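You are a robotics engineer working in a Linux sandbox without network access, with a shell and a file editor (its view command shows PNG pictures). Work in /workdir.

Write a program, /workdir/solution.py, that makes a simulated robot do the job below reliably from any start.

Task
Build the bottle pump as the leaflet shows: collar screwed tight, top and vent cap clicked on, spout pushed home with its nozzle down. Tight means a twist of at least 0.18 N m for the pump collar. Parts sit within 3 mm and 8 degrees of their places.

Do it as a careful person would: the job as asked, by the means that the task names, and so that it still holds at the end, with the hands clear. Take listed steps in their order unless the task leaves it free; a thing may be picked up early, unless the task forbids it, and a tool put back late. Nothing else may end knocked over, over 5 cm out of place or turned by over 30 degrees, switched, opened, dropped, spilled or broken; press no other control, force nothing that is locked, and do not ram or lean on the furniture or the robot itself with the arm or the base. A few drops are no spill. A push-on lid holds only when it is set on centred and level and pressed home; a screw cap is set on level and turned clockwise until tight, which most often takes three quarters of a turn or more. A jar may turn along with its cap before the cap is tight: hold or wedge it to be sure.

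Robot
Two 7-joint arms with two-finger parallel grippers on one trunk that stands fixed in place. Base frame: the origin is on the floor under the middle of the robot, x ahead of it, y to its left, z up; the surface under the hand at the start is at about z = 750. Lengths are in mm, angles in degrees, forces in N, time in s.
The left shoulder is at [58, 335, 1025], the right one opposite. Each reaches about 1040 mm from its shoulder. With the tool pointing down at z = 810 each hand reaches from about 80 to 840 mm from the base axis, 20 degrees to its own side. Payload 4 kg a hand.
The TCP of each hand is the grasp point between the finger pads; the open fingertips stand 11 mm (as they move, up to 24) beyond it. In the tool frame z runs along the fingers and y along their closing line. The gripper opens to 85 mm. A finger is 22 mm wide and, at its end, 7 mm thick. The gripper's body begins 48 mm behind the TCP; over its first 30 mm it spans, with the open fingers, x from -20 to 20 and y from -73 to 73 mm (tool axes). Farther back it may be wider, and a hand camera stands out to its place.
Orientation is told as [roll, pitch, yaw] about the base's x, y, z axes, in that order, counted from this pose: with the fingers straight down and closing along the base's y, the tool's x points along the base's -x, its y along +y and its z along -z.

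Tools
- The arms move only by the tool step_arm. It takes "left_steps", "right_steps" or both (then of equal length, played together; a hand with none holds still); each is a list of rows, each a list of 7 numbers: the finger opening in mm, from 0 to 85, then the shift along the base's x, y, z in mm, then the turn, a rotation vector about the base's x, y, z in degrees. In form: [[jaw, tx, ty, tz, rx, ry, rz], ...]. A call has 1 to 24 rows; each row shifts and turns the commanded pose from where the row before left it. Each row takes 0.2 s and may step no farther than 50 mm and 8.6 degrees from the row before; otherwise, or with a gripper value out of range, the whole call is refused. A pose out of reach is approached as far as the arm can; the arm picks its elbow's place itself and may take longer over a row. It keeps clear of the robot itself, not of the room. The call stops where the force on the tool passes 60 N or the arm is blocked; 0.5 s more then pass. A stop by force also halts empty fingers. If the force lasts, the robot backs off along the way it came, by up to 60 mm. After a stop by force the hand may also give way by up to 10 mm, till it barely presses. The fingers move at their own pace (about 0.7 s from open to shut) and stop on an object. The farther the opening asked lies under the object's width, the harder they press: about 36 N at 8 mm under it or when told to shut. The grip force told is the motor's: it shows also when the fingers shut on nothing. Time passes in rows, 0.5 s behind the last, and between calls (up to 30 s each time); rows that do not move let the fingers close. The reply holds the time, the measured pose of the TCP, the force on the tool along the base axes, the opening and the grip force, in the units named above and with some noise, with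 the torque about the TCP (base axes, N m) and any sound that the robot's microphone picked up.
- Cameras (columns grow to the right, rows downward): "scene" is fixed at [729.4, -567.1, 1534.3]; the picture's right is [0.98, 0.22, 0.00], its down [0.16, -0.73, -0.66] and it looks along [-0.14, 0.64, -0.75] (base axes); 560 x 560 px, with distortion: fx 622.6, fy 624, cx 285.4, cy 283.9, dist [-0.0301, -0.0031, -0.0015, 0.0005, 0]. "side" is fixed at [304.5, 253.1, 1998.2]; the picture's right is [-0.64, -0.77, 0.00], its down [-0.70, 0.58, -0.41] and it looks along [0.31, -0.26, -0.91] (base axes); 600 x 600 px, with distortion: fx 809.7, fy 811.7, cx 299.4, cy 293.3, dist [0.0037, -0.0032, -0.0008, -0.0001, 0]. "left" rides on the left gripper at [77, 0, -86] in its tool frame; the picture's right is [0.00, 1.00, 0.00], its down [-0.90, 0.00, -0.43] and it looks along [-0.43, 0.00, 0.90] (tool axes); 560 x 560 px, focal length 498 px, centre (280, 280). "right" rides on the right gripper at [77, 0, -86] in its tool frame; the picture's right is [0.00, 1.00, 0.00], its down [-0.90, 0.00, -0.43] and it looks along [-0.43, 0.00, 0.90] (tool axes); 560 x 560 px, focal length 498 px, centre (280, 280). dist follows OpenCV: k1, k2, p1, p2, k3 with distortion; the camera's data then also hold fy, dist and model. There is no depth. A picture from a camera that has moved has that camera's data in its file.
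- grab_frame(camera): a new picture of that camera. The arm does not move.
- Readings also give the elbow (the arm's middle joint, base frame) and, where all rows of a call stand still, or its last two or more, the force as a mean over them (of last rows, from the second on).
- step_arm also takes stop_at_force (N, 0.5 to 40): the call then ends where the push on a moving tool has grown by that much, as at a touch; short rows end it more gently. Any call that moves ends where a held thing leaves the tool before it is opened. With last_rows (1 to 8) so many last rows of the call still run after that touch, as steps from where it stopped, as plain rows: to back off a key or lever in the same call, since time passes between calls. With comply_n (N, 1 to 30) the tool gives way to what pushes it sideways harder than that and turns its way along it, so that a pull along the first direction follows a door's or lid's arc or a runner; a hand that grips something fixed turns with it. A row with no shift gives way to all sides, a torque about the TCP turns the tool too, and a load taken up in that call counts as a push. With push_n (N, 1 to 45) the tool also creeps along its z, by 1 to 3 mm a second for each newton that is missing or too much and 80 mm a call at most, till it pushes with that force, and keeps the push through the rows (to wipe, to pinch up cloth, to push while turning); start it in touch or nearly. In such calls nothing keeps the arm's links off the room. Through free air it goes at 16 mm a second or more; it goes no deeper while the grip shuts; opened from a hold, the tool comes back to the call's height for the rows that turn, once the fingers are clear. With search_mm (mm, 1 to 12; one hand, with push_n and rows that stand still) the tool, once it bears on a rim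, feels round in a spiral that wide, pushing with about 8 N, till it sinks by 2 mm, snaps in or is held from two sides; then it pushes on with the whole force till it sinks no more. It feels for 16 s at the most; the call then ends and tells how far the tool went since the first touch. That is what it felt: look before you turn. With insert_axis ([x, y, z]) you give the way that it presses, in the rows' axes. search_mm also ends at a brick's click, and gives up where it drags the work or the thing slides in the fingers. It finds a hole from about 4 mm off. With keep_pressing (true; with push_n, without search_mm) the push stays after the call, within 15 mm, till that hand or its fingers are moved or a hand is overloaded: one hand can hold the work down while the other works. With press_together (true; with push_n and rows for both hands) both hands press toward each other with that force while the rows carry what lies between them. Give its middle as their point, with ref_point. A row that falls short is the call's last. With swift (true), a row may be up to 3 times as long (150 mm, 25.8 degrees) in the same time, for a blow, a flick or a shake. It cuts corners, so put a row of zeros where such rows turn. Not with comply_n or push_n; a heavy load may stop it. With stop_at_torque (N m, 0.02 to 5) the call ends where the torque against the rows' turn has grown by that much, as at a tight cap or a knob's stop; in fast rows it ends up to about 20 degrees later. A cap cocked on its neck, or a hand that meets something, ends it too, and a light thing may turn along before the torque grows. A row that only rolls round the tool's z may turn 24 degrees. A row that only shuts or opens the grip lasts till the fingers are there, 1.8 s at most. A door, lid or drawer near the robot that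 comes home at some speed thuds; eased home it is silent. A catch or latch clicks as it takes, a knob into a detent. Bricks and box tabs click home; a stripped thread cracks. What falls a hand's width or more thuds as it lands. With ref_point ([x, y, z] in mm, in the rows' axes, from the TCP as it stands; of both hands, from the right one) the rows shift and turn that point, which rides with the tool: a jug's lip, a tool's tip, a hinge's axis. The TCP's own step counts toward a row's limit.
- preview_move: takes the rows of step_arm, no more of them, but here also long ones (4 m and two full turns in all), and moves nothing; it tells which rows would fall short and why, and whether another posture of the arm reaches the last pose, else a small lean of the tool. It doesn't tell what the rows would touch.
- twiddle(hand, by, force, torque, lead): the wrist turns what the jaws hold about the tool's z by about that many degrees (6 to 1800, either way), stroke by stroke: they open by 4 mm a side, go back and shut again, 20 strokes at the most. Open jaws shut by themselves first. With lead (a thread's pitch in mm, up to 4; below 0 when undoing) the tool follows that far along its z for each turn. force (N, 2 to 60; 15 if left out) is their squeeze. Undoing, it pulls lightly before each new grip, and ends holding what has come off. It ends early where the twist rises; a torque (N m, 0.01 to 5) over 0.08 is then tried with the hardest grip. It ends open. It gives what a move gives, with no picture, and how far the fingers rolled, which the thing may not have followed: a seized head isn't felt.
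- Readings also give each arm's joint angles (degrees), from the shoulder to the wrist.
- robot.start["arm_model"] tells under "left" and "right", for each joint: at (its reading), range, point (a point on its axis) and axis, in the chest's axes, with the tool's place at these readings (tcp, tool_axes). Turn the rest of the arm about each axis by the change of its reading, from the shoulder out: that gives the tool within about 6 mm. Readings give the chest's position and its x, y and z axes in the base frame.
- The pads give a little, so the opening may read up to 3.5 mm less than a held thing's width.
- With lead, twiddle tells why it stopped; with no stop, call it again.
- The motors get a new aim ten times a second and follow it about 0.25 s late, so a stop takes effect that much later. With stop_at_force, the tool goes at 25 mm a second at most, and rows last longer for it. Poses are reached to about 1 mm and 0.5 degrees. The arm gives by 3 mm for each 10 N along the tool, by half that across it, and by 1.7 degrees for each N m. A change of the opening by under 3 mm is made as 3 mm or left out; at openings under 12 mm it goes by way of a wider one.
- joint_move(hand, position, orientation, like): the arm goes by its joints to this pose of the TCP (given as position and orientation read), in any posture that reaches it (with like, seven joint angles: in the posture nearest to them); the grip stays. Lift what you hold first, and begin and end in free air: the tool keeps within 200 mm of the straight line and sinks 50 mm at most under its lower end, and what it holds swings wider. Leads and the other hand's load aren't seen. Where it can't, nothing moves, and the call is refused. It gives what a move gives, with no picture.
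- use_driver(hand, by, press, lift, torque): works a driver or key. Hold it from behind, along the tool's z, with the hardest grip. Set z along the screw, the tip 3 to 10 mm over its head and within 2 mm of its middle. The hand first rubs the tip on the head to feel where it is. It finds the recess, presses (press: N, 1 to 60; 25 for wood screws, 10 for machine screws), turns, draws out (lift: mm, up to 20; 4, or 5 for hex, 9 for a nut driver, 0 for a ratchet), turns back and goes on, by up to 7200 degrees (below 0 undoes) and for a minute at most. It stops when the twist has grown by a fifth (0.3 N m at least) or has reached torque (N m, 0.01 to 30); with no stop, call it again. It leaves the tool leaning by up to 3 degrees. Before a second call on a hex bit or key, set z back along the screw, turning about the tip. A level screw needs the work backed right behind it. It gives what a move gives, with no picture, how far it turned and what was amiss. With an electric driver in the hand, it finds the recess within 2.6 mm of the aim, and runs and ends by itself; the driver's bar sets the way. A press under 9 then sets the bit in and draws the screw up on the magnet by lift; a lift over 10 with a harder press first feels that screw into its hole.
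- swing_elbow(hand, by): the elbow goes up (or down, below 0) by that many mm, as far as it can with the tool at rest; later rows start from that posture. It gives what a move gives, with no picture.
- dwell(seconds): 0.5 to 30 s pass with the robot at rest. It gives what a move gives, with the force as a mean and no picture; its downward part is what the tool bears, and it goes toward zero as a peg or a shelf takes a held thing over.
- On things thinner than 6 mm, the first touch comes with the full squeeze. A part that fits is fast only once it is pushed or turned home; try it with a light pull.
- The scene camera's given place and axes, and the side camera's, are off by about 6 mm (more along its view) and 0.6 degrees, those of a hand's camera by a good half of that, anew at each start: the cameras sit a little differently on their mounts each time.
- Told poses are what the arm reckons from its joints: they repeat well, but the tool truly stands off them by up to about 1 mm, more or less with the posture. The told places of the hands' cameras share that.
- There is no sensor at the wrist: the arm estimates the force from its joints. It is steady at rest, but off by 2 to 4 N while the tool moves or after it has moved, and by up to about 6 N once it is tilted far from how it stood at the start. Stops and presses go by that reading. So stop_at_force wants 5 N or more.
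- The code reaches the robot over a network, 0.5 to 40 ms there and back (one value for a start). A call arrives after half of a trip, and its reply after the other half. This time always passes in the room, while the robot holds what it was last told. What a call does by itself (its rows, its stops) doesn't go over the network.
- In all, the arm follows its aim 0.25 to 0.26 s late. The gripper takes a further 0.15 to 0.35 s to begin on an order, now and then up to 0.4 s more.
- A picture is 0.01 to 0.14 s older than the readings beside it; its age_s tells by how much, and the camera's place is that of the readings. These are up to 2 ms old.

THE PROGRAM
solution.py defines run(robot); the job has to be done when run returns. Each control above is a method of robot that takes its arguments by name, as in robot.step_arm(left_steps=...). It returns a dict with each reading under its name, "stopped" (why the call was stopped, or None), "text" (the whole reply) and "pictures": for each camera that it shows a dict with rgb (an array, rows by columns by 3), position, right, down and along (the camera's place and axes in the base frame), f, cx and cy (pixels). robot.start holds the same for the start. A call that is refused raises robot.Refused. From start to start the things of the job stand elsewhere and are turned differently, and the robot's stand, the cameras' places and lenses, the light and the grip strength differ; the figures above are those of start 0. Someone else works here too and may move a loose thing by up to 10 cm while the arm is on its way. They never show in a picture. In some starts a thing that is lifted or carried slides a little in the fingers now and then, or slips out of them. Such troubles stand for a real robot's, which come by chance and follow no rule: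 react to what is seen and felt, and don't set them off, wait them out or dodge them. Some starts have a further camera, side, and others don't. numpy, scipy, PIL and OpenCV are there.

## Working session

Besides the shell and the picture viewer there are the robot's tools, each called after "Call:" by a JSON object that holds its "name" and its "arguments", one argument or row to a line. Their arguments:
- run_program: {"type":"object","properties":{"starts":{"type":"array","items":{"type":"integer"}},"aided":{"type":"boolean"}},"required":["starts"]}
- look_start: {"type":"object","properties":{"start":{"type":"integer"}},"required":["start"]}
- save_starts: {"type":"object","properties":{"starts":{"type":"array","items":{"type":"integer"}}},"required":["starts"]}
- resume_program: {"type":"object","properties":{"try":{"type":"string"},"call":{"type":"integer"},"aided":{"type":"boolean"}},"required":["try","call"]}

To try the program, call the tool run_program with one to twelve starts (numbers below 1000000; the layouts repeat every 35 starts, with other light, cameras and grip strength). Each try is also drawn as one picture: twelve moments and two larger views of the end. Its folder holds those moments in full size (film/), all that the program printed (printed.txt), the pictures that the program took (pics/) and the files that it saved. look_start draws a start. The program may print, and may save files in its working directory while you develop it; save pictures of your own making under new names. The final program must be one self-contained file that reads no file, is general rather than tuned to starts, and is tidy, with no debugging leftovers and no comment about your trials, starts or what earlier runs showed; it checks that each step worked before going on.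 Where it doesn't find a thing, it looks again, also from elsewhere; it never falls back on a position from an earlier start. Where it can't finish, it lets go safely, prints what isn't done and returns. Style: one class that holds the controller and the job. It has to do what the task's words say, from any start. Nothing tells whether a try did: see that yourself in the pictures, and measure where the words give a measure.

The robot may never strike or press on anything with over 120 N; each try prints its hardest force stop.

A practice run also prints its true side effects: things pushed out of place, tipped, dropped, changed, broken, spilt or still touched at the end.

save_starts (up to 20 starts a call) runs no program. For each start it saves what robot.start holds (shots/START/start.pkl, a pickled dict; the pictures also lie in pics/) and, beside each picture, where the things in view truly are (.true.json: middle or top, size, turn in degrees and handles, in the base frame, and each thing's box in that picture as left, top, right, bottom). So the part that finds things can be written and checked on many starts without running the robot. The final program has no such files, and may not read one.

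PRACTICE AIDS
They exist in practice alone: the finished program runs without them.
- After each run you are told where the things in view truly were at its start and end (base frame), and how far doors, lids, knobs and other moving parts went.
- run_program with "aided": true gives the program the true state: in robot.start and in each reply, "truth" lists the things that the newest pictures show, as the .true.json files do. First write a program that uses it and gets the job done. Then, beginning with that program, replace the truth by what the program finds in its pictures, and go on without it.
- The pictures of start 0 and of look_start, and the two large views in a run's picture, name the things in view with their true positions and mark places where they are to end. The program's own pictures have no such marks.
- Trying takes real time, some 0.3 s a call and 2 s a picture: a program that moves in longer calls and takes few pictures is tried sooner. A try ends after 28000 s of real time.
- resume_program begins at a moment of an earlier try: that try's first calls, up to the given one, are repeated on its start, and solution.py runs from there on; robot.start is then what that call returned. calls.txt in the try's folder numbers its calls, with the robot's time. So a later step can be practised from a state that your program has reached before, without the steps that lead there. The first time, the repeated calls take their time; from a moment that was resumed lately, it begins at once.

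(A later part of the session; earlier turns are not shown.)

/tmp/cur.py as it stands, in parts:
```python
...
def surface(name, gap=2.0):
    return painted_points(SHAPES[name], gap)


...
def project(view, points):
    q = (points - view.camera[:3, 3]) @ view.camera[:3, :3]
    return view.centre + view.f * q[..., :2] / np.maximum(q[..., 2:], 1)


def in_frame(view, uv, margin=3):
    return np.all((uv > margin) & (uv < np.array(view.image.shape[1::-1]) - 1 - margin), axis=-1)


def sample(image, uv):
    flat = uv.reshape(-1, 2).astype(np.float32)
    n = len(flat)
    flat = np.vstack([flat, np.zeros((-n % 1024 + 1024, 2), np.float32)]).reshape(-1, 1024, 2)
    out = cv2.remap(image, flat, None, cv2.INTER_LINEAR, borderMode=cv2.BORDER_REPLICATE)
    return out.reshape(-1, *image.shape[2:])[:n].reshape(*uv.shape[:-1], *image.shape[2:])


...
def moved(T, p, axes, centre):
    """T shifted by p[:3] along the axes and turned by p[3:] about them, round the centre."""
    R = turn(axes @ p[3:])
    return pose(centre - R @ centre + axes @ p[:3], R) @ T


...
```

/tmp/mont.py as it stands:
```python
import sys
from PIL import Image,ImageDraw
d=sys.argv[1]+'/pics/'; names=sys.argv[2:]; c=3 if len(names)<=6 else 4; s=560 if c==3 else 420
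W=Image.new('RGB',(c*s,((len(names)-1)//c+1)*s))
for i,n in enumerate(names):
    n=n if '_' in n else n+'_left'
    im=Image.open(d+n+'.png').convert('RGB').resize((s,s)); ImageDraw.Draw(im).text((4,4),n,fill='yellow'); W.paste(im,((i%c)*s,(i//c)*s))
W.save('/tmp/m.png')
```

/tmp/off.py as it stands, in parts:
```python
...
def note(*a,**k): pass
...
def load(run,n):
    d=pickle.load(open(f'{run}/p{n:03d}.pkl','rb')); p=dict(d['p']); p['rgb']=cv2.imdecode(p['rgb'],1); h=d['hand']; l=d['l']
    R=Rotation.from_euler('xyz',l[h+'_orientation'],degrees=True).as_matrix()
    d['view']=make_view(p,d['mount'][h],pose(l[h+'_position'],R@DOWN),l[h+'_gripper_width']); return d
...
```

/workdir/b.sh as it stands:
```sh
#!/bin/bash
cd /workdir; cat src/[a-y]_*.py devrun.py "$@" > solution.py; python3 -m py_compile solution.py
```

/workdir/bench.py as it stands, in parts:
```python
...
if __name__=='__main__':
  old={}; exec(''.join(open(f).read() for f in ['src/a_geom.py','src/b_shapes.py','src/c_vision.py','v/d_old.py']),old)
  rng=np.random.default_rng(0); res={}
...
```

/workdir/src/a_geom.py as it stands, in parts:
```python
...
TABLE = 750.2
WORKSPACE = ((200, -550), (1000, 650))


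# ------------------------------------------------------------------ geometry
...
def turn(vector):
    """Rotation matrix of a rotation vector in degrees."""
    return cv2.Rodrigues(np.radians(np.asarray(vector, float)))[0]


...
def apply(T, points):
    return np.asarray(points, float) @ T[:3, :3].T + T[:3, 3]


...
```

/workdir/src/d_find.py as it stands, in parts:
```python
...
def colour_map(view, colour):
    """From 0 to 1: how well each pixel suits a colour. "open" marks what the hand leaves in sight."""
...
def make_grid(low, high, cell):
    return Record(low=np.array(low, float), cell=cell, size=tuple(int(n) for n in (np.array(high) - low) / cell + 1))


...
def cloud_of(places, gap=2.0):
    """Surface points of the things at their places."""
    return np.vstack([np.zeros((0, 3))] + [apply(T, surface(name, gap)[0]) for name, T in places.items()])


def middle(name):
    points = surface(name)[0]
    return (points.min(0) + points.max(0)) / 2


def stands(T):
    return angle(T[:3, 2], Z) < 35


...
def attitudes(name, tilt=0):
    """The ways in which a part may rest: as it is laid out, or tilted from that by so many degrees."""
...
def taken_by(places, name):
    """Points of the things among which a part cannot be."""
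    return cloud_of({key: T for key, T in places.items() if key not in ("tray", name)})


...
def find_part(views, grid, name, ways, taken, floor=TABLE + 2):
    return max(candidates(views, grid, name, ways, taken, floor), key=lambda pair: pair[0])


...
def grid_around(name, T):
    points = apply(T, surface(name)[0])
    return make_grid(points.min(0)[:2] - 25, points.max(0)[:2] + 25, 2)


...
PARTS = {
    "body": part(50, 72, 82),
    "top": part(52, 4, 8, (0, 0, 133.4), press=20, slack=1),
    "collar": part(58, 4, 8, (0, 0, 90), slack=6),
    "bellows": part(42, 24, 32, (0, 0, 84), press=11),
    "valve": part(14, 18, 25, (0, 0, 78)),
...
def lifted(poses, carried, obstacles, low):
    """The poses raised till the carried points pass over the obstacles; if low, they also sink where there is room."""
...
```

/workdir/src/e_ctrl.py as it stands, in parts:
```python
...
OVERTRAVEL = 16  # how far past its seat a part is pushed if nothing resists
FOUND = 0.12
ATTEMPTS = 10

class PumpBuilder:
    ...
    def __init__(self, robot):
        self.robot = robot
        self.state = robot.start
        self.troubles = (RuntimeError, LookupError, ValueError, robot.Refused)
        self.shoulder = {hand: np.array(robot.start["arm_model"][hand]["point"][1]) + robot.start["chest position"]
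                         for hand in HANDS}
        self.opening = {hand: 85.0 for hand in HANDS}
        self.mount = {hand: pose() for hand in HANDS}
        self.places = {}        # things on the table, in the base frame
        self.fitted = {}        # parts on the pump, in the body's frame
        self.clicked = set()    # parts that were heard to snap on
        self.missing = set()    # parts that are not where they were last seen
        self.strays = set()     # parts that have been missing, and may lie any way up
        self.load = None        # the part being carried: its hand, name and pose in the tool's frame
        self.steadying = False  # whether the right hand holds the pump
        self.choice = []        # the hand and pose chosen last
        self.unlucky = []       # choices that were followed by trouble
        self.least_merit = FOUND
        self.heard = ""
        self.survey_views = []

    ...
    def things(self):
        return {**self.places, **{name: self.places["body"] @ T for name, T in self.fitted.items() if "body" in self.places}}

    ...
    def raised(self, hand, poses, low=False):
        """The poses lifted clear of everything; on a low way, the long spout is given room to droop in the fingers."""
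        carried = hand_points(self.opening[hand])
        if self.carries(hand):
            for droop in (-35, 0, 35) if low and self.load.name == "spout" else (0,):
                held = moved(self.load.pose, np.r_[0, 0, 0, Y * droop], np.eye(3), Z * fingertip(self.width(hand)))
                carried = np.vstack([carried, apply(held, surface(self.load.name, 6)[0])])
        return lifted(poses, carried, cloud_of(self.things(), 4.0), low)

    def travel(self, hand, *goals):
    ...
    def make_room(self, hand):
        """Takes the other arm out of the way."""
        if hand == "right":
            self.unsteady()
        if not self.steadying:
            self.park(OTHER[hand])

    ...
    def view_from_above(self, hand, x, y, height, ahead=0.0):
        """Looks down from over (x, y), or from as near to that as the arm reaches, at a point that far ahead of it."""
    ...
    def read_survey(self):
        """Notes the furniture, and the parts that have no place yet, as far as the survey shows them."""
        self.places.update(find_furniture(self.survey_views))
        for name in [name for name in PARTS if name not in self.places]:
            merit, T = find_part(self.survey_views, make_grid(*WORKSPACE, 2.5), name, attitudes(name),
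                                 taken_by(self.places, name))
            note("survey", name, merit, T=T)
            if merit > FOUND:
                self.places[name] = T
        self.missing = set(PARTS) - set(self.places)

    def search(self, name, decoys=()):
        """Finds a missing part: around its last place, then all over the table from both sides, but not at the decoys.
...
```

```bash
cd /workdir && ls x*.py && for f in x3.py x5.py x7.py; do echo "== $f"; cat $f; done; grep -n "def find_again" -B8 -A6 src/d_find.py; sed -n 428,500p src/e_ctrl.py
```

```text
x1.py
x2.py
x3.py
x4.py
x5.py
x6.py
x7.py
xlib.py
== x3.py
SAB={(416, 197): 2, (446, 310): 5, (496, 383): 7, (451, 302): 8}

class Sab(Dev):
    def __init__(s,robot,n):
        super().__init__(robot); s.done=set(); s.rng=np.random.default_rng(n+SEED); s.n=n
    def drop(s,name):
        if name in s.done: return
        s.done.add(name); note('SABOTAGE',name)
        try:
            hand=s.take(name); T=s.tool(hand); goals=[]
            for k in range(40):
                p=T[:3,3]+(np.array([430,0,0])-T[:3,3])*[1,1,0]*s.rng.uniform(0,.6)
                tilt={'body':35,'spout':20,'collar':70,'top':70,'spring cap':70}.get(name,50)
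                G=s.raised(hand,[pose(p,turn(turn(Z*s.rng.uniform(0,360))@X*tilt)@T[:3,:3])])[0]
                if s.strain(hand,G)<9 and G[2,3]<TABLE+(150 if name=='body' else 100): goals.append(G)
            s.travel(hand,*goals[:6])
            s.places[name]=s.tool(hand)@s.load.pose; s.load=None; s.missing.add(name); s.jaws(hand,85); s.rest(hand,3)
        finally: note('SABOTAGE over')
    def put_on(s,name):
        s.drop(name); return super().put_on(name)
    def stand_body(s,h):
        if h==TOWARD_LEFT and s.n%2 and 'body' not in s.done: s.drop('body'); raise RuntimeError('dropped')
        return super().stand_body(h)
    def push_spout_home(s):
        s.drop('spout'); return super().push_spout_home()
SEED=0
def run(robot):
    global _S
    n=next((n for k,n in SAB.items() if np.abs(np.array(robot.start['left_position'][:2])-k).max()<1.5),None)
    _S=Dev(robot) if n is None else Sab(robot,n); t=time.time(); _S.build(); print('sab',n,'calls',_S.ncall,'pics',_S.npic,'real %.0f cpu %.0f'%(time.time()-t,time.process_time()))
== x5.py
def run(robot):
    global _S
    d=pickle.load(open('/workdir/runs/047_start83/p065.pkl','rb'))
    s=_S=Dev(robot); s.mount=d['mount']; s.places=d['places']; s.fitted=d['fitted']; s.load=Record(**d['load']); s.steadying=True; s.opening={'left':4.,'right':0.}
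    hand='left'; mouth=s.outlet()
    print(s.width(hand))
    T = inverse(mouth) @ s.push_load(-mouth[:3, 0] * 22, 10)[1]
    print(T[:3,3], s.width(hand), s.state['text'])
    s.fitted["spout"] = OUTLET @ pose(T[0, 3] * X, swing(T[:3, 0], X) @ T[:3, :3]); s.load=None; s.jaws(hand,30)
    s.persist(s.push_spout_home); s.withdraw()
== x7.py
class Shallow(Dev):
    depths=[8,10,4,12.5,3]
    def push_load(s,shift,force):
        if s.load.name=='spout' and s.depths:
            d=s.depths.pop(0); note('SHALLOW',d)
            T=super().push_load(unit(shift)*(4+d),force)
            return shifted(T,unit(shift)*(17-d))
        return super().push_load(shift,force)
def run(robot):
    global _S
    d=pickle.load(open('/workdir/runs/065_start212/p053.pkl','rb'))
    s=_S=Shallow(robot); s.mount=d['mount']; s.places=d['places']; s.fitted=d['fitted']
    with suppress(RuntimeError): s.persist(s.push_spout_home)
    s.withdraw()
228-                                                              extras=extras, either_end=name in TWO_ENDED)), key=rank)
229-
230-
231-def grid_around(name, T):
232-    points = apply(T, surface(name)[0])
233-    return make_grid(points.min(0)[:2] - 25, points.max(0)[:2] + 25, 2)
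234-
235-
236:def find_again(views, name, T, taken):
237-    """(merit, pose) of a part that is expected to rest as at T."""
238-    return find_part(views, grid_around(name, T), name, [T[:3, :3]], taken, apply(T, surface(name)[0])[:, 2].min())
239-
240-
241-# ------------------------------------------------------------------ planning
242-
                way = unit((apply(self.places[name], middle(name)) - goal[:3, 3]) * [1, 1, 0])
                self.nudge(hand, way * 45, 3, stop_at_force=10)
                self.nudge(hand, -way * 5)
            self.nudge(hand, Z * 60)

    def sightings(self, hand, name, stations, finder):
        """Looks at a part from each station (a list of tool poses that would do); tells whether it stayed where it was seen."""
        taken = taken_by(self.places if name == "body" else self.things(), name)
        self.opening[hand], views = 85.0, []
        for station in stations:
            self.travel(hand, *station)
            views.append(self.look(hand))
            last = self.places[name]
            merit, T = finder(views, last, taken)
            note("inspect", name, merit, T=T)
            if merit < self.least_merit:
                self.missing.add(name)
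                return False
            self.places[name] = T
        self.places[name] = settled(views, name, T, self.places.get("tray"))
        note("both", name, T=self.places[name])
        first, second = (apply(U, middle(name)) for U in (last, T))
        return np.linalg.norm(np.cross(second - first, unit(first - views[0].camera[:3, 3]))) < 6

    def inspect(self, name, target=None):
        """Two close looks on the way to a grasp; returns the hand that took them if the part is there."""
        hand, goal, _ = self.plan_grasp(name, HANDS, target)
        rise = (apply(self.places[name], surface(name)[0])[:, 2].max() - goal[2, 3] + 36) / -goal[2, 2]
        aside = 50 * np.sign((self.shoulder[hand] - goal[:3, 3]) @ goal[:3, 1])
        stations = [[goal @ pose((0, aside * share, -rise - 55 * share)) for share in shares] for shares in ((1, 0.6, 0.3), (0,))]
        return self.sightings(hand, name, stations, lambda views, T, taken: find_again(views[-1:], name, T, taken)) and [hand]

    def inspect_stray(self, name, leans):
        """Looks at a part that may lie any way up, with the tool at each of the leans; returns the hands if it is there."""
        points, centre = apply(self.places[name], surface(name, 8.0)[0]), apply(self.places[name], middle(name))
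        others = [(SHAPES[key], T) for key, T in self.things().items() if key not in (name, "tray")]
        hand = "left" if centre[1] > -60 else "right"
        self.make_room(hand)
        self.opening[hand] = 85.0

        def awkwardness(T):
            return self.strain(hand, T) + T[2, 3] / 30 + 8 * hidden(points, apply(T, EYE), others).mean()

        def station(wanted):
            distance, poses = 135 + np.ptp(surface(name)[0], axis=0).max(), []
            for lean in (wanted, 48, 25):
                around = [self.raised(hand, [camera_pose(centre, tool_axes(yaw, lean), distance)])[0]
                          for yaw in range(0, 360, 30)]
                poses += sorted((T for T in around if self.within_reach(hand, T)), key=awkwardness)[:6]
            return poses

        def finder(views, T, taken):
            return find_stray(views, grid_around(name, T), name, taken, self.fittings() if name == "body" else (), close=True)

        return self.sightings(hand, name, [station(lean) for lean in leans], finder) and HANDS

    def pick(self, name, target=None):
        """Takes a part with the hand that suits it, and that can bring it to the target pose if there is one."""
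        self.unsteady()
        for hand in HANDS:
            if self.state[hand + "_joint angles"][WRIST_BEND] < 0:
                self.unwind(hand)
        decoys = []
        for leans in ((25, -10), (-10, 25), (25, -10), (5, -15), (25, -10)):
            if name in self.missing:
                self.search(name, decoys[1:])
            if name == "spout":
                self.prepare_for_spout()
            hands = self.inspect_stray(name, leans) if name in self.strays else self.inspect(name, target)
            if hands:
                return self.grasp(name, *self.plan_grasp(name, hands, target))
            if name in self.missing:
                decoys.append(apply(self.places[name], surface(name)[0]))
```

```bash
cd /workdir && python3 - <<'E'
import glob,re,collections,numpy as np
n=0
for f in sorted(glob.glob('runs/0[4-6]*/log.txt')):
    last={}
    for s in open(f):
        if 'click the vent cap' in s: break
        m=re.search(r'survey ([a-z ]+) ([\d.]+) err \[(.*)\] tilt (\d+)/(\d+)',s)
        if m: last[m[1]]=(float(m[2]),np.array(m[3].split(),float),m[4],m[5])
    n+=bool(last)
    for k,(mer,e,a,b) in last.items():
        if mer<0.16 or np.linalg.norm(e[:2])>15: print(f[5:-8],k,mer,e,a,b)
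print(n)
E
python3 /tmp/mont.py runs/063_start176 $(ls runs/063_start176/pics | grep left.png | sed -n 2,6p | cut -d_ -f1)
```

```text
044_start40 spring 0.12 [-0.9  6.1  2.1] 1 0
045_start48 spring 0.14 [3.4 0.4 2.1] 0 0
046_start48 spring 0.15 [ 3.6 -0.1  0.5] 1 0
046_start75 spout 0.15 [  0.2   5.6 -13. ] 5 0
046_start75 spring 0.1 [-5.1  7.8 -0.5] 0 0
047_start75 spring 0.14 [-0.5  0.2 -1.9] 1 0
047_start80 spring 0.13 [2.1 3.9 4.5] 0 0
047_start83 spring 0.11 [-0.1 -2.5  4.9] 0 0
049_start105 spring 0.14 [-1.   4.2 -0.9] 0 0
049_start106 spring 0.15 [-2.8 -1.7  0.6] 1 0
050_start115 valve 0.14 [5.2 0.9 1.2] 9 0
050_start115 spring 0.11 [1.9 0.3 5.2] 1 0
050_start118 spring 0.1 [-0.2  1.5  2.8] 0 0
061_start176 spout 0.22 [ 297.8 -263.9  -12.5] 125 0
061_start180 spring 0.09 [-1.2  1.  -0.4] 1 0
063_start176 spout 0.22 [ 296.6 -263.7  -14. ] 124 0
063_start180 spring 0.08 [-1.6 -0.9  2.4] 1 0
122
```

View /tmp/m.png

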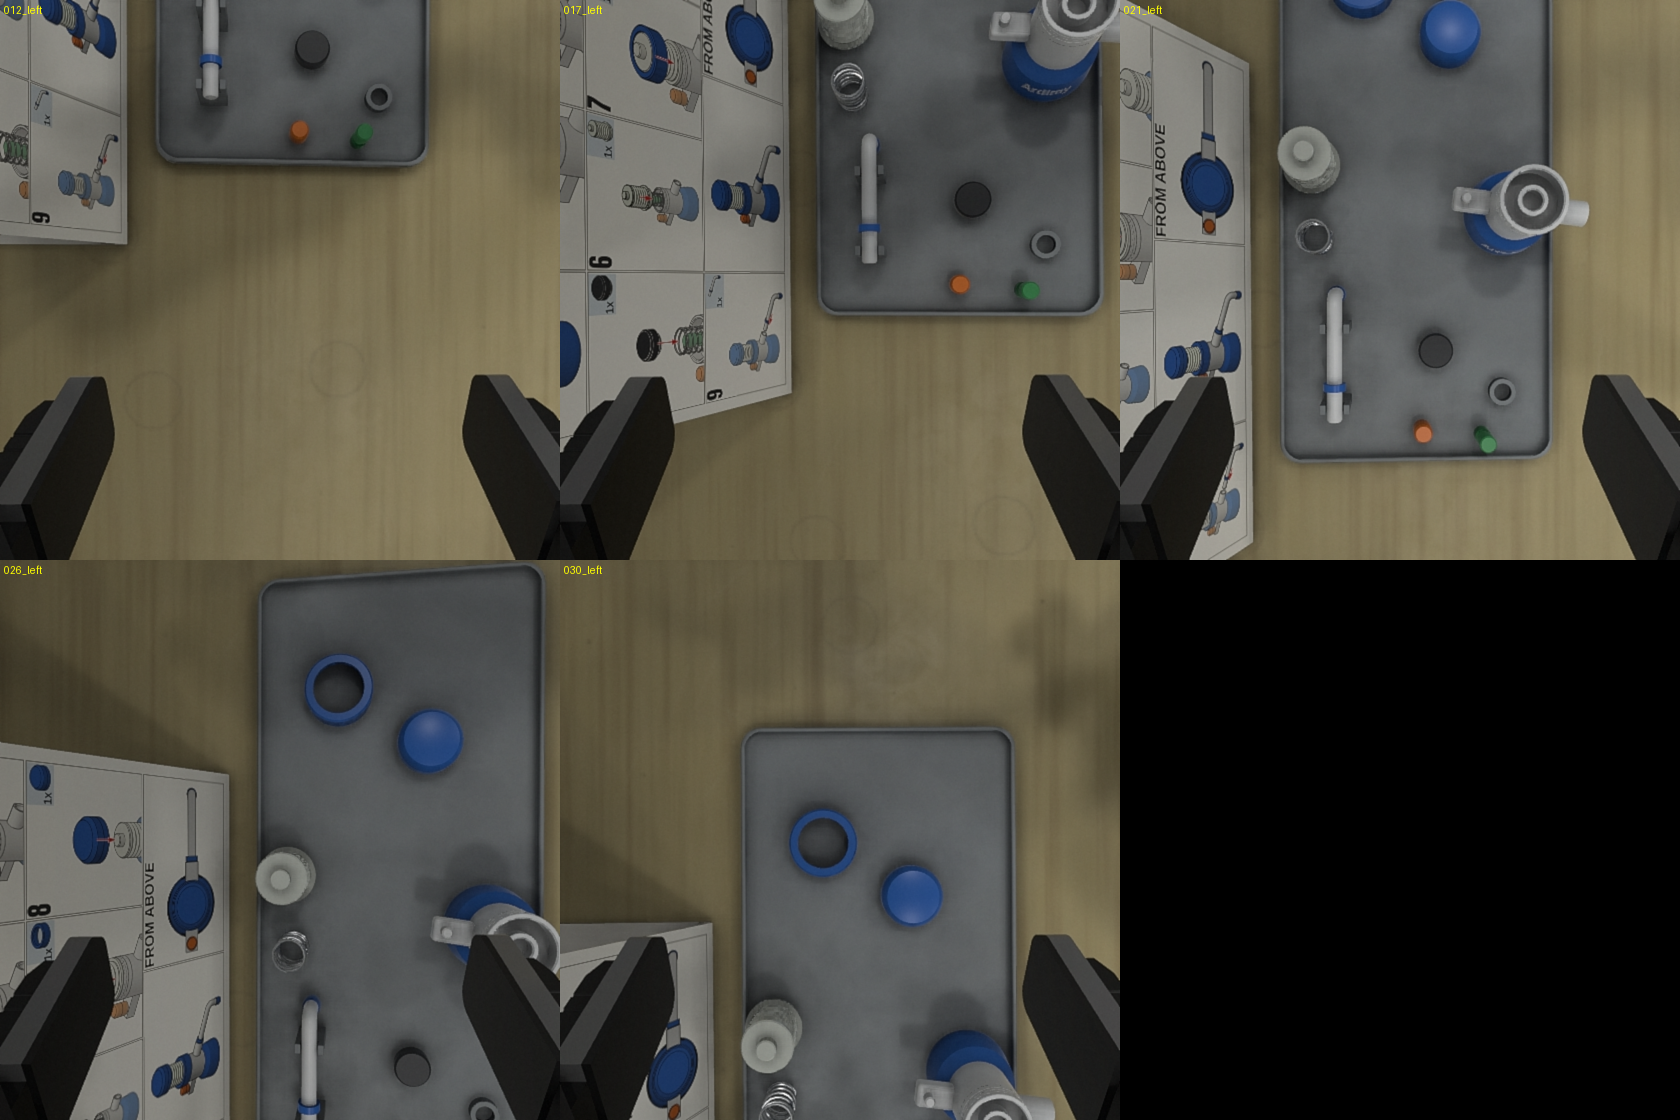

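```bash
cd /workdir && python3 - <<'E'
def sub(f,a,b):
    s=open(f).read(); assert s.count(a)==1,(f,a,s.count(a)); open(f,'w').write(s.replace(a,b))
sub('src/a_geom.py','WORKSPACE = ((200, -550), (1000, 650))\n','WORKSPACE = ((200, -550), (1000, 650))\nREACHABLE = ((200, -550), (940, 650))\n')
sub('src/d_find.py','''def grid_around(name, T):
    points = apply(T, surface(name)[0])
    return make_grid(points.min(0)[:2] - 25, points.max(0)[:2] + 25, 2)


def find_again(views, name, T, taken):
    """(merit, pose) of a part that is expected to rest as at T."""
    return find_part(views, grid_around(name, T), name, [T[:3, :3]], taken, apply(T, surface(name)[0])[:, 2].min())
''','''def grid_around(name, T, margin=25):
    points = apply(T, surface(name)[0])
    return make_grid(points.min(0)[:2] - margin, points.max(0)[:2] + margin, 2)


def find_again(views, name, T, taken):
    """(merit, pose) of a part that is expected to rest as at T; it has no merit if it is rather seen on its side."""
    grid = grid_around(name, T)
    merit, found = find_part(views, grid, name, [T[:3, :3]], taken, apply(T, surface(name)[0])[:, 2].min())
    if name not in ("body", "spout"):
        rival, lying = find_part(views, grid, name, attitudes(name, 90), taken)
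        if rival > 1.3 * merit and not stands(lying):
            return 0, lying
    return merit, found


def shows(view, name, T):
    """Whether a part at T would be in the picture, clear of the fingers."""
    uv = project(view, apply(T, surface(name, 6.0)[0]))
    return np.mean(in_frame(view, uv) * sample(colour_map(view, "open"), uv)) > 0.9
''')
f='src/e_ctrl.py'
sub(f,'FOUND = 0.12\n','FOUND, SURE = 0.12, 0.27\nDISPLACED = 100  # how far someone else may move a part\n')
sub(f,'''        self.strays = set() ''','''        self.doubtful = set()   # parts that a look in passing did not bear out
        self.strays = set() ''')
sub(f,'''        """The poses lifted clear of everything; on a low way, the long spout is given room to droop in the fingers."""
''','''        """The poses lifted clear of everything, and of wherever a doubtful part may be.

        On a low way, the long spout is given room to droop in the fingers.
        """
''')
sub(f,'''        return lifted(poses, carried, cloud_of(self.things(), 4.0), low)
''','''        doubtful = cloud_of({name: T for name, T in self.places.items() if name in self.doubtful}, 8.0)
        spread = [doubtful + (x, y, 0) for x, y in product(np.linspace(-DISPLACED, DISPLACED, 7), repeat=2)]
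        return lifted(poses, carried, np.vstack([cloud_of(self.things(), 4.0), *spread]), low)
''')
sub(f,'''make_grid(*WORKSPACE, 2.5), name, attitudes(name),''','''make_grid(*REACHABLE, 2.5), name, attitudes(name),''')
sub(f,'''            if merit > FOUND:
                self.places[name] = T
        self.missing = set(PARTS) - set(self.places)
''','''            if merit > FOUND / 2:
                self.places[name] = T
        self.missing = set(PARTS) - set(self.places)

    def laid_out(self):
        """The parts that wait for their turn."""
        return [name for name in PARTS if name in self.places and name not in {"body", *self.missing, *self.strays}]

    def take_stock(self):
        """Looks over the waiting parts, so that the hand does not run into one that has been moved."""
        spots = np.array([apply(self.places[name], middle(name)) for name in self.laid_out()])
        x, y, _ = (spots.min(0) + spots.max(0)) / 2
        self.make_room("left")
        self.keep_track([self.view_from_above("left", x, y + aside, 450) for aside in (130, -130)])

    def keep_track(self, views, but=None):
        """Notes the new place of any waiting part that was moved; one that is not seen where it should be is doubtful."""
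        for name in [name for name in self.laid_out() if name != but]:
            last = self.places[name]
            merit, T = find_part(views, grid_around(name, last, DISPLACED + 20), name, attitudes(name),
                                 taken_by(self.things(), name))
            stayed = np.linalg.norm((apply(T, middle(name)) - apply(last, middle(name)))[:2]) < 10
            if merit > (FOUND / 2 if stayed else SURE):
                note("tracked", name, merit, T=T) if not stayed else 0
                self.places[name] = last if stayed else T
                self.doubtful.discard(name)
            elif any(shows(view, name, last) for view in views):
                note("doubtful", name, merit, T=T)
                self.doubtful.add(name)
''')
sub(f,'''        note("both", name, T=self.places[name])
''','''        note("both", name, T=self.places[name])
        self.doubtful.discard(name)
        self.keep_track(views, but=name)
''')
sub(f,'''        decoys = []
''','''        if set(self.laid_out()) - {name}:
            self.take_stock()
        decoys = []
''')
E
cat final.py; ./b.sh
```

```text
import glob,re,ast
parts=[''.join(l for l in open(f) if not re.match(r'\s*note\(',l)).strip('\n') for f in sorted(glob.glob('/workdir/src/*.py'))]
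s='\n\n\n'.join(parts)+'\n'
open('/workdir/solution.py','w').write(s)
t=ast.parse(s)
loads={n.id for n in ast.walk(t) if isinstance(n,ast.Name) and isinstance(n.ctx,ast.Load)}
attrs={n.attr for n in ast.walk(t) if isinstance(n,ast.Attribute) and isinstance(n.ctx,ast.Load)}
for n in t.body:
    names=[]
    if isinstance(n,(ast.FunctionDef,ast.ClassDef)): names=[n.name]
    if isinstance(n,ast.Assign): names=[x.id for x in ast.walk(n) if isinstance(x,ast.Name) and isinstance(x.ctx,ast.Store) and x.id.isupper()]
    if isinstance(n,(ast.Import,ast.ImportFrom)): names=[a.asname or a.name for a in n.names]
    for x in names:
        if x not in loads and x!='run': print('unused',x)
    if isinstance(n,ast.ClassDef):
        for m in n.body:
            if isinstance(m,ast.FunctionDef) and m.name not in attrs and m.name!='__init__': print('unused method',m.name)
for f in ast.walk(t):
    if isinstance(f,ast.FunctionDef):
        st={n.id for n in ast.walk(f) if isinstance(n,ast.Name) and isinstance(n.ctx,ast.Store)}|{a.arg for a in f.args.args}
        ld={n.id for n in ast.walk(f) if isinstance(n,ast.Name) and isinstance(n.ctx,ast.Load)}
        if st-ld-{'_','self'}: print('unused local',f.name,st-ld-{'_','self'})
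print('unused attrs',{n.attr for n in ast.walk(t) if isinstance(n,ast.Attribute) and isinstance(n.ctx,ast.Store)}-attrs)
print(len(s.splitlines()),'lines; longest',sorted(map(len,s.splitlines()))[-12:], 'over 130:',sum(len(l)>130 for l in s.splitlines()))
```

Call:
{"name": "run_program", "arguments": {
  "starts": [25,26,60,61,176,180],
  "aided": true
}}

```text
start 25: the program ran to its end; ended at 1132 s after 731 calls; force stops 0; side effects: none; picture: runs/070_start25/film.png
truly, at the start (base frame, mm): pump body middle [541.0, -118.0, 801.0], turned 109.0 degrees; pump valve middle [451.0, 184.0, 757.0], turned 99.0 degrees; pump spring middle [605.0, 134.0, 775.0], turned -81.0 degrees; spring cap middle [611.0, -15.0, 763.0], turned 68.0 degrees; pump bellows middle [679.0, -35.0, 784.0], turned -90.0 degrees; pump spout middle [747.0, 105.0, 759.0], turned -83.0 degrees; vent cap middle [486.0, 141.0, 764.0], turned -34.0 degrees; pump collar middle [635.0, -201.0, 764.0], turned -1.0 degrees; pump top middle [532.0, -226.0, 767.0], turned -90.0 degrees; pump kit tray middle [593.0, -26.0, 773.0], turned -90.0 degrees
truly, at the end (base frame, mm): pump body middle [376.0, -3.0, 796.0], turned 82.0 degrees; pump valve middle [376.0, -1.0, 844.0], turned 109.0 degrees; pump spring middle [377.0, -1.0, 848.0], turned -117.0 degrees; spring cap middle [377.0, -1.0, 870.0], turned 61.0 degrees; pump bellows middle [376.0, -2.0, 863.0], turned -75.0 degrees; pump spout middle [386.0, 78.0, 794.0], turned 82.0 degrees; vent cap middle [370.0, -45.0, 817.0], turned 82.0 degrees; pump collar middle [376.0, -1.0, 840.0], turned 19.0 degrees; pump top middle [376.0, -2.0, 896.0], turned -55.0 degrees
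The collar bears a twist of 0.65 N m.
The pump is built.
calls 731 pics 93 real 1643 cpu 759

start 26: the program ran to its end; ended at 1070 s after 712 calls; force stops 0; side effects: none; picture: runs/070_start26/film.png
truly, at the start (base frame, mm): pump body middle [549.0, 204.0, 801.0], turned -168.0 degrees; pump valve middle [670.0, 393.0, 771.0], turned -175.0 degrees; pump spring middle [638.0, 165.0, 775.0], turned -31.0 degrees; spring cap middle [738.0, 238.0, 758.0], turned -12.0 degrees; pump bellows middle [635.0, 75.0, 784.0], turned 38.0 degrees; pump spout middle [699.0, 266.0, 764.0], turned 20.0 degrees; vent cap middle [552.0, 8.0, 764.0], turned -139.0 degrees; pump collar middle [618.0, -46.0, 764.0], turned 133.0 degrees; pump top middle [518.0, -51.0, 767.0], turned -92.0 degrees; pump kit tray middle [584.0, 147.0, 773.0], turned -92.0 degrees
truly, at the end (base frame, mm): pump body middle [374.0, 2.0, 796.0], turned 83.0 degrees; pump valve middle [374.0, 3.0, 844.0], turned 143.0 degrees; pump spring middle [374.0, 2.0, 848.0], turned -63.0 degrees; spring cap middle [375.0, 3.0, 870.0], turned -10.0 degrees; pump bellows middle [374.0, 3.0, 863.0], turned 25.0 degrees; pump spout middle [384.0, 82.0, 794.0], turned 83.0 degrees; vent cap middle [369.0, -41.0, 817.0], turned -42.0 degrees; pump collar middle [374.0, 3.0, 840.0], turned 111.0 degrees; pump top middle [374.0, 3.0, 896.0], turned -98.0 degrees; pump kit tray middle [584.0, 147.0, 773.0], turned -92.0 degrees
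[128 p23 201s] TROUBLE the vent cap has left the fingers
Trying again because the vent cap has left the fingers.
[225 p38 336s] TROUBLE the body does not stand as it was set down
Trying again because the body does not stand as it was set down.
The collar bears a twist of 0.67 N m.
The pump is built.
calls 712 pics 92 real 1142 cpu 295

start 60: the program ran to its end; ended at 1219 s after 767 calls; force stops 0; side effects: none; picture: runs/070_start60/film.png
truly, at the start (base frame, mm): pump body middle [541.0, -118.0, 801.0], turned 109.0 degrees; pump valve middle [451.0, 184.0, 757.0], turned 99.0 degrees; pump spring middle [605.0, 134.0, 775.0], turned -81.0 degrees; spring cap middle [611.0, -15.0, 763.0], turned 68.0 degrees; pump bellows middle [679.0, -35.0, 784.0], turned -90.0 degrees; pump spout middle [747.0, 105.0, 759.0], turned -83.0 degrees; vent cap middle [486.0, 141.0, 764.0], turned -34.0 degrees; pump collar middle [635.0, -201.0, 764.0], turned -1.0 degrees; pump top middle [532.0, -226.0, 767.0], turned -90.0 degrees; pump kit tray middle [593.0, -26.0, 773.0], turned -90.0 degrees
truly, at the end (base frame, mm): pump body middle [370.0, -1.0, 796.0], turned 83.0 degrees; pump valve middle [369.0, 0.0, 844.0], turned 112.0 degrees; pump spring middle [370.0, 0.0, 848.0], turned -130.0 degrees; spring cap middle [370.0, 1.0, 870.0], turned 32.0 degrees; pump bellows middle [369.0, 0.0, 863.0], turned -75.0 degrees; pump spout middle [380.0, 79.0, 794.0], turned 83.0 degrees; vent cap middle [364.0, -43.0, 817.0], turned 48.0 degrees; pump collar middle [370.0, 0.0, 840.0], turned 19.0 degrees; pump top middle [369.0, 0.0, 896.0], turned -58.0 degrees
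[303 p50 467s] TROUBLE the spring has left the fingers
Trying again because the spring has left the fingers.
The collar bears a twist of 0.76 N m.
The pump is built.
calls 767 pics 100 real 1707 cpu 809

start 61: the program ran to its end; ended at 1061 s after 721 calls; force stops 0; side effects: none; picture: runs/070_start61/film.png
truly, at the start (base frame, mm): pump body middle [549.0, 205.0, 801.0], turned -168.0 degrees; pump valve middle [670.0, 393.0, 771.0], turned -175.0 degrees; pump spring middle [638.0, 166.0, 775.0], turned -31.0 degrees; spring cap middle [738.0, 238.0, 758.0], turned -12.0 degrees; pump bellows middle [635.0, 76.0, 784.0], turned 38.0 degrees; pump spout middle [699.0, 267.0, 764.0], turned 20.0 degrees; vent cap middle [552.0, 8.0, 764.0], turned -139.0 degrees; pump collar middle [618.0, -46.0, 764.0], turned 133.0 degrees; pump top middle [518.0, -51.0, 767.0], turned -92.0 degrees; pump kit tray middle [584.0, 147.0, 773.0], turned -92.0 degrees
truly, at the end (base frame, mm): pump body middle [371.0, -1.0, 796.0], turned 82.0 degrees; pump valve middle [371.0, 0.0, 844.0], turned 103.0 degrees; pump spring middle [371.0, -1.0, 848.0], turned -69.0 degrees; spring cap middle [372.0, -1.0, 870.0], turned -9.0 degrees; pump bellows middle [371.0, 0.0, 863.0], turned 21.0 degrees; pump spout middle [382.0, 79.0, 794.0], turned 82.0 degrees; vent cap middle [365.0, -44.0, 817.0], turned -23.0 degrees; pump collar middle [371.0, 0.0, 840.0], turned 104.0 degrees; pump top middle [371.0, 0.0, 896.0], turned -97.0 degrees; pump kit tray middle [584.0, 147.0, 773.0], turned -92.0 degrees
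[209 p36 296s] TROUBLE the body does not stand as it was set down
Trying again because the body does not stand as it was set down.
[275 p46 380s] TROUBLE the valve has left the fingers
Trying again because the valve has left the fingers.
The collar bears a twist of 0.70 N m.
The pump is built.
calls 721 pics 96 real 1125 cpu 298

start 176: the program ran to its end; ended at 1051 s after 747 calls; force stops 0; side effects: none; picture: runs/070_start176/film.png
truly, at the start (base frame, mm): pump body middle [512.0, 103.0, 801.0], turned 173.0 degrees; pump valve middle [531.0, 298.0, 771.0], turned 5.0 degrees; pump spring middle [675.0, 125.0, 775.0], turned 82.0 degrees; spring cap middle [573.0, 222.0, 763.0], turned -107.0 degrees; pump bellows middle [680.0, 61.0, 784.0], turned -152.0 degrees; pump spout middle [658.0, 220.0, 781.0], turned -90.0 degrees; vent cap middle [584.0, 293.0, 764.0], turned -133.0 degrees; pump collar middle [636.0, -99.0, 764.0], turned 97.0 degrees; pump top middle [560.0, -53.0, 767.0], turned 99.0 degrees; pump kit tray middle [588.0, 60.0, 773.0], turned -90.0 degrees
truly, at the end (base frame, mm): pump body middle [373.0, 2.0, 796.0], turned 83.0 degrees; pump valve middle [373.0, 4.0, 844.0], turned -40.0 degrees; pump spring middle [374.0, 3.0, 848.0], turned 61.0 degrees; spring cap middle [374.0, 3.0, 870.0], turned -151.0 degrees; pump bellows middle [373.0, 3.0, 863.0], turned -170.0 degrees; pump spout middle [382.0, 82.0, 794.0], turned 83.0 degrees; vent cap middle [368.0, -40.0, 817.0], turned -65.0 degrees; pump collar middle [373.0, 3.0, 840.0], turned 84.0 degrees; pump top middle [373.0, 3.0, 896.0], turned 95.0 degrees
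[131 p23 197s] TROUBLE the fingers missed the vent cap
Trying again because the fingers missed the vent cap.
[164 p29 246s] TROUBLE the vent cap has left the fingers
Trying again because the vent cap has left the fingers.
[262 p44 370s] TROUBLE the body does not stand as it was set down
Trying again because the body does not stand as it was set down.
The collar bears a twist of 0.61 N m.
The pump is built.
calls 747 pics 97 real 1090 cpu 280

start 180: the program ran to its end; ended at 969 s after 655 calls; force stops 0; side effects: none; picture: runs/070_start180/film.png
truly, at the start (base frame, mm): pump body middle [642.0, 77.0, 801.0], turned -24.0 degrees; pump valve middle [630.0, 243.0, 771.0], turned 80.0 degrees; pump spring middle [847.0, 188.0, 770.0], turned 74.0 degrees; spring cap middle [681.0, 229.0, 763.0], turned -60.0 degrees; pump bellows middle [757.0, 109.0, 784.0], turned 171.0 degrees; pump spout middle [758.0, 270.0, 781.0], turned -90.0 degrees; vent cap middle [581.0, 182.0, 764.0], turned -137.0 degrees; pump collar middle [719.0, -66.0, 764.0], turned 155.0 degrees; pump top middle [609.0, -119.0, 767.0], turned -32.0 degrees; pump kit tray middle [688.0, 110.0, 773.0], turned -90.0 degrees
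truly, at the end (base frame, mm): pump body middle [430.0, -1.0, 796.0], turned 82.0 degrees; pump valve middle [430.0, 1.0, 844.0], turned 58.0 degrees; pump spring middle [430.0, 2.0, 848.0], turned 46.0 degrees; spring cap middle [430.0, 2.0, 870.0], turned -75.0 degrees; pump bellows middle [430.0, 1.0, 863.0], turned 141.0 degrees; pump spout middle [441.0, 80.0, 794.0], turned 82.0 degrees; vent cap middle [424.0, -43.0, 817.0], turned -52.0 degrees; pump collar middle [430.0, 1.0, 840.0], turned -178.0 degrees; pump top middle [430.0, 1.0, 896.0], turned -69.0 degrees
The collar bears a twist of 0.85 N m.
The pump is built.
calls 655 pics 80 real 960 cpu 231
```

```bash
cd /workdir; for s in 25 26 60 61 176 180; do echo "== $s"; grep -E "tracked|doubtful|MOVED|survey (spring|spout|valve) " runs/070_start$s/log.txt | cut -c1-130 | head -24; done; ./lg 070 25 'put the valve' 'put the spring in' | head -60
```

```text
== 25
[26 p5 32s] survey valve 0.17 err [ 9.   1.6 10.5] tilt 3/90
[26 p5 32s] survey spout 0.40 err [0.3 0.3 3.5] tilt 95/95
[26 p5 32s] survey spring cap 0.45 err [-0.6  0.5  5.8] tilt 0/0
[26 p5 32s] survey spring 0.24 err [ 0.1  0.  -1.3] tilt 1/0
[43 p9 64s] doubtful spring 0.06 err [119.8 -79.1  -2.6] tilt 0/0
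[65 p11 94s] doubtful valve 0.20 err [ 10.3 -10.4  10.2] tilt 13/90
[116 p22 177s]    MOVED vent cap [ 25. -61.   0.] to [511.  80. 764.] tilt 1 yaw -34.00 -29.00
[188 p34 269s] doubtful valve 0.10 err [-12.5  -9.8  16.6] tilt 4/90
[213 p36 302s] doubtful valve 0.21 err [  9.8 -10.6   7.9] tilt 11/90
== 26
[26 p5 33s] survey valve 0.53 err [-2.6  0.7 -1. ] tilt 1/0
[26 p5 33s] survey spout 0.54 err [-2.7  1.2 -1.5] tilt 65/66
[26 p5 33s] survey spring cap 0.55 err [-2.4  0.6 -1.3] tilt 1/0
[26 p5 33s] survey spring 0.44 err [-1.5  1.2 -0.3] tilt 0/0
[43 p9 69s] tracked spring cap 0.32 err [-92.3 -68.1   3.3] tilt 6/0
[110 p21 167s] tracked spring cap 0.46 err [ 1.5  0.3 -0.8] tilt 1/0
[113 p21 179s]    MOVED pump bellows [-5.  3.  0.] to [630.  78. 784.] tilt 1 yaw 38.00 38.00
[114 p21 180s]    MOVED pump bellows [-77.  39.   0.] to [553. 117. 784.] tilt 0 yaw 38.00 42.00
[119 p23 182s] doubtful bellows 0.06 err [-22.2  25.7   1.4] tilt 4/0
[136 p25 209s] tracked bellows 0.34 err [ 0.9 -0.2  0.4] tilt 1/0
[202 p36 304s] doubtful bellows 0.04 err [-76.9 117.4   7.9] tilt 3/0
== 60
[26 p5 32s] survey valve 0.18 err [ 9.3 -0.6 -8.2] tilt 6/90
[26 p5 32s] survey spout 0.32 err [-0.1 -0.6 -6.5] tilt 99/95
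[26 p5 32s] survey spring cap 0.50 err [-1.3 -0.8 -4.2] tilt 1/0
[26 p5 32s] survey spring 0.31 err [-1.5 -1.2 -2.8] tilt 1/0
[65 p11 93s] doubtful valve 0.22 err [  6.7 -14.5   6.3] tilt 14/90
[118 p23 177s] doubtful valve 0.12 err [19.   1.2 11.3] tilt 3/90
[173 p30 253s] doubtful valve 0.09 err [-18.3 -18.   15.8] tilt 10/90
[194 p32 283s] doubtful valve 0.18 err [  9.1 -11.8   7.3] tilt 10/90
== 61
[26 p5 31s] survey valve 0.25 err [-1.3  1.6 -3.4] tilt 7/0
[26 p5 31s] survey spout 0.41 err [-2.4  1.7  4.8] tilt 63/66
[26 p5 31s] survey spring cap 0.43 err [-2.   2.1  4.7] tilt 0/0
[26 p5 31s] survey spring 0.24 err [-1.2  1.8  0.4] tilt 0/0
[41 p8 66s]    MOVED pump body [  2. -65.   0.] to [551. 140. 801.] tilt 0 yaw -168.00 -171.00
[42 p8 66s]    MOVED pump body [ 0. -9.  0.] to [551. 131. 801.] tilt 0 yaw -171.00 -169.00
[283 p48 387s] doubtful bellows 0.02 err [  35.5 -120.    -2.1] tilt 4/0
[337 p56 454s] doubtful bellows 0.02 err [  36.9 -119.4   -1.9] tilt 2/0
[384 p62 518s] doubtful bellows 0.02 err [  36.2 -124.9    0.2] tilt 5/0
[425 p68 584s] doubtful bellows 0.02 err [  34.  -122.    -1.9] tilt 8/0
== 176
[26 p5 31s] survey valve 0.43 err [0.4 0.5 2. ] tilt 2/0
[26 p5 31s] survey spout 0.30 err [1.  1.4 0.9] tilt 4/0
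[26 p5 31s] survey spring cap 0.43 err [-0.2  0.6  2.7] tilt 1/0
[26 p5 31s] survey spring 0.25 err [1.  0.5 0.1] tilt 1/0
[123 p23 190s]    MOVED vent cap [ 38. -21.   0.] to [622. 272. 764.] tilt 0 yaw -133.00 -127.00
[240 p42 340s] tracked spring cap 0.29 err [-14.1 -13.3   8.1] tilt 3/0
[270 p46 385s] tracked spring cap 0.59 err [ 0.3 -2.  -0. ] tilt 2/0
== 180
[26 p5 32s] survey valve 0.36 err [-1.6  5.2 -2.2] tilt 0/0
[26 p5 32s] survey spout 0.22 err [-1.2  5.3 -2.7] tilt 2/0
[26 p5 32s] survey spring cap 0.42 err [-1.3  5.3 -2.2] tilt 1/0
[26 p5 32s] survey spring 0.09 err [-2.7  5.9 -1.8] tilt 1/0
[505 p64 765s]    MOVED pump body [ 4. -1.  0.] to [436.  -1. 796.] tilt 1 yaw 83.00 79.00
[507 p64 768s]    MOVED pump body [-5.  0.  0.] to [430.  -1. 796.] tilt 0 yaw 79.00 85.00
[213 p36 302s] STEP put the valve in
[222 p38 316s] choose left cost 0.0 gap 5.5 yaw 165 tilt 4
[226 p39 324s] inspect valve 0 err [-1.4 0.2 -3.3] tilt 94/90
[234 p41 331s] search valve 0.35 err [0.5 1. 0.7] tilt 91/90
[238 p42 337s] inspect valve 0.63 err [-0.6 1. -1.4] tilt 89/90
[242 p43 343s] inspect valve 0.48 err [0.3 0.5 0.1] tilt 90/90
[242 p43 343s] both valve err [0.3 0.5 0. ] tilt 90/90
[243 p43 343s] choose left cost 8.4 gap 3.7 yaw 9 tilt 26
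[248 p43 360s] grip valve 13.90 30.80 short 0.6 tips 9.4 axis -51.2
[251 p44 362s] reverse valve 0.67 0.58
[251 p44 362s] load valve 0.67 [-0.8 0.8 0.1] err [0.4 0.9 0.7] tilt 89/89
[253 p44 362s] choose left cost 0.7 gap 7.5 yaw 91 tilt 62
[256 p44 370s] laid valve -0.70 ([750.0, 782.0], 143.0)
[273 p47 400s] inspect valve 0.46 err [-0.2 0.3 1.5] tilt 178/0
[277 p48 406s] inspect valve 0.43 err [-0.2 0.6 -0.1] tilt 0/0
[277 p48 406s] flat valve 0.73 0.72 beyond 71 err [-0.1 0.6 0.2] tilt 0/0
[277 p48 406s] both valve err [-0.1 0.6 0.2] tilt 0/0
[278 p48 406s] choose left cost 0.0 gap 5.5 yaw 165 tilt 0
[285 p48 419s] grip valve 13.90 31.00 short -0.4 tips 17.6 axis 0.0
[287 p48 420s] choose left cost 0.0 gap 4.0 yaw 133 tilt 0
[291 p49 426s] reverse valve 0.73 0.62
[291 p49 426s] load valve 0.73 [-0.5 -0.8 0.2] err [0.6 1.4 0.2] tilt 0/0
[291 p49 426s] pump body 0.78 err [0.2 1. 0.2] tilt 0/0
[298 p49 434s] down valve gap -0.2 [-0.3 1.1 -0.7] ([828.0, 860.0], 111.0)
[299 p49 435s] eased valve -1.80 [-0.3 1. -1. ] ([750.0, 842.0], 84.0)
[305 p50 439s] pump body 0.75 err [0.4 1.8 0.2] tilt 0/0
[305 p50 439s] seat valve 0.70 0.42 [0.9 -0.3 0.1] 1 err [1. 0.4 0.3] tilt 1/0
[305 p50 439s] STEP put the spring in
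```

```bash
cd /workdir && ./lg 070 25 'push the spout' | head -24; ./lg 070 61 'put the valve' 'put the bellows' | grep -E "STEP|search|inspect|doubt|TROUBLE"; cat > /tmp/pk.py <<'E'
import sys,pickle,cv2,numpy as np
ims=[]
for a in sys.argv[1:]:
    r,s,n=a.split(':'); d=pickle.load(open(f'/workdir/runs/{r}_start{s}/p{int(n):03d}.pkl','rb')); im=cv2.imdecode(d['p']['rgb'],1)[...,::-1].copy()
    cv2.putText(im,a,(5,20),0,0.7,(0,255,255),2); ims.append(cv2.resize(im,(400,400)))
while len(ims)%4: ims.append(ims[0]*0)
cv2.imwrite('/tmp/m.png',np.vstack([np.hstack(ims[k:k+4]) for k in range(0,len(ims),4)]))
E
python3 /tmp/pk.py 070:61:47 070:61:48 070:26:35 070:26:36 070:26:8 070:26:9 070:176:41 070:176:42
```

```text
[635 p83 943s] STEP push the spout home, nozzle down
[641 p84 952s] pump body 0.68 err [0.1 1.2 0.2] tilt 0/0
[645 p84 962s] steady 18.00 [-48.1, 94.8, -61.9, 134.4, -3.0, -8.4, 114.5]
[647 p85 962s] pump body 0.65 err [0.1 1.1 0.2] tilt 0/0
[648 p85 962s] choose left cost 21.5 gap 1.2 yaw 97 tilt 8
[652 p86 998s] inspect spout 0.51 err [1.1 1. -0.7] tilt 96/95
[656 p87 1000s] inspect spout 0.47 err [0.9 0.9 0. ] tilt 93/95
[656 p87 1000s] both spout err [0.9 1. -0.4] tilt 93/95
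[657 p87 1000s] choose left cost 21.1 gap 1.5 yaw 97 tilt 8
[662 p87 1035s] grip spout 11.60 18.50 short 0.5 tips 6.1 axis 7.7
[663 p87 1036s] carry spout [97, 88, 115, 120, 118, 119, 130, 134, 135, 135, 136, 135, 113, 91, 85, 84, 82, 81, 105, 133, 161, 188, 216, 243, 247, 250
[664 p87 1036s] choose left cost 8.1 gap 4.3 yaw -104 tilt 34
[664 p87 1036s] carry spout [97, 89, 115, 114, 115, 128, 133, 134, 135, 135, 136, 130, 109, 85, 85, 94, 97, 96, 95, 93, 89, 80, 77, 64, 61, 61, 77]
[669 p88 1046s] load spout 0.61 [1.5 -0.5 0.3] err [-1. 0.3 -0.6] tilt 126/131
[672 p89 1048s] load spout 0.63 [0.2 0.4 -0.1] err [-0.1 0.7 -1.2] tilt 127/131
[677 p89 1054s] plug [-17.2 0. -0.5] [-0.9 0.7 -4.2]
[681 p90 1057s] pump body 0.70 err [0.1 1.3 0.2] tilt 0/0
[681 p90 1057s] spout spout 0.66 [-17.3 -0.5 -0.5] roll 116.5 err [-0.4 0.1 -0.2] tilt 117/119
[692 p91 1073s] pump body 0.70 err [0.2 1.4 0.2] tilt 0/0
[692 p91 1073s] spout spout 0.67 [-16.8 0.1 0.5] roll 46.7 err [-0.3 0.7 -0.5] tilt 47/46
[703 p92 1089s] pump body 0.69 err [0.2 1.8 0.2] tilt 0/0
[703 p92 1089s] spout spout 0.70 [-16.2 0.4 0.8] roll -0.4 err [0.6 1. -0.4] tilt 4/4
[709 p92 1099s] bear 15 0.00
[710 p92 1100s] bear 15 2.56
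[249 p42 343s] STEP put the valve in
[262 p45 364s] inspect valve 0.47 err [-0.3 1.6 -1.1] tilt 1/0
[266 p46 367s] inspect valve 0.37 err [0.7 1.6 1.2] tilt 1/0
[275 p46 380s] TROUBLE the valve has left the fingers
[283 p48 387s] doubtful bellows 0.02 err [35.5 -120. -2.1] tilt 4/0
[291 p50 397s] search valve 0.42 err [0.4 1.6 0.8] tilt 1/0
[295 p51 403s] inspect valve 0.54 err [0.2 1.5 -0.5] tilt 1/0
[299 p52 408s] inspect valve 0.48 err [-0. 1.4 -0. ] tilt 0/0
[329 p54 446s] STEP put the spring in
[337 p56 454s] doubtful bellows 0.02 err [36.9 -119.4 -1.9] tilt 2/0
[342 p57 461s] inspect spring 0.23 err [0.7 1.1 0.7] tilt 1/0
[346 p58 464s] inspect spring 0.22 err [0.3 1. -0.2] tilt 0/0
[376 p60 508s] STEP put the spring cap on
[384 p62 518s] doubtful bellows 0.02 err [36.2 -124.9 0.2] tilt 5/0
[389 p63 532s] inspect spring cap 0.32 err [0.4 0.4 1. ] tilt 2/0
[393 p64 536s] inspect spring cap 0.26 err [0.5 1. 0.5] tilt 0/0
[417 p66 576s] STEP put the bellows on
```

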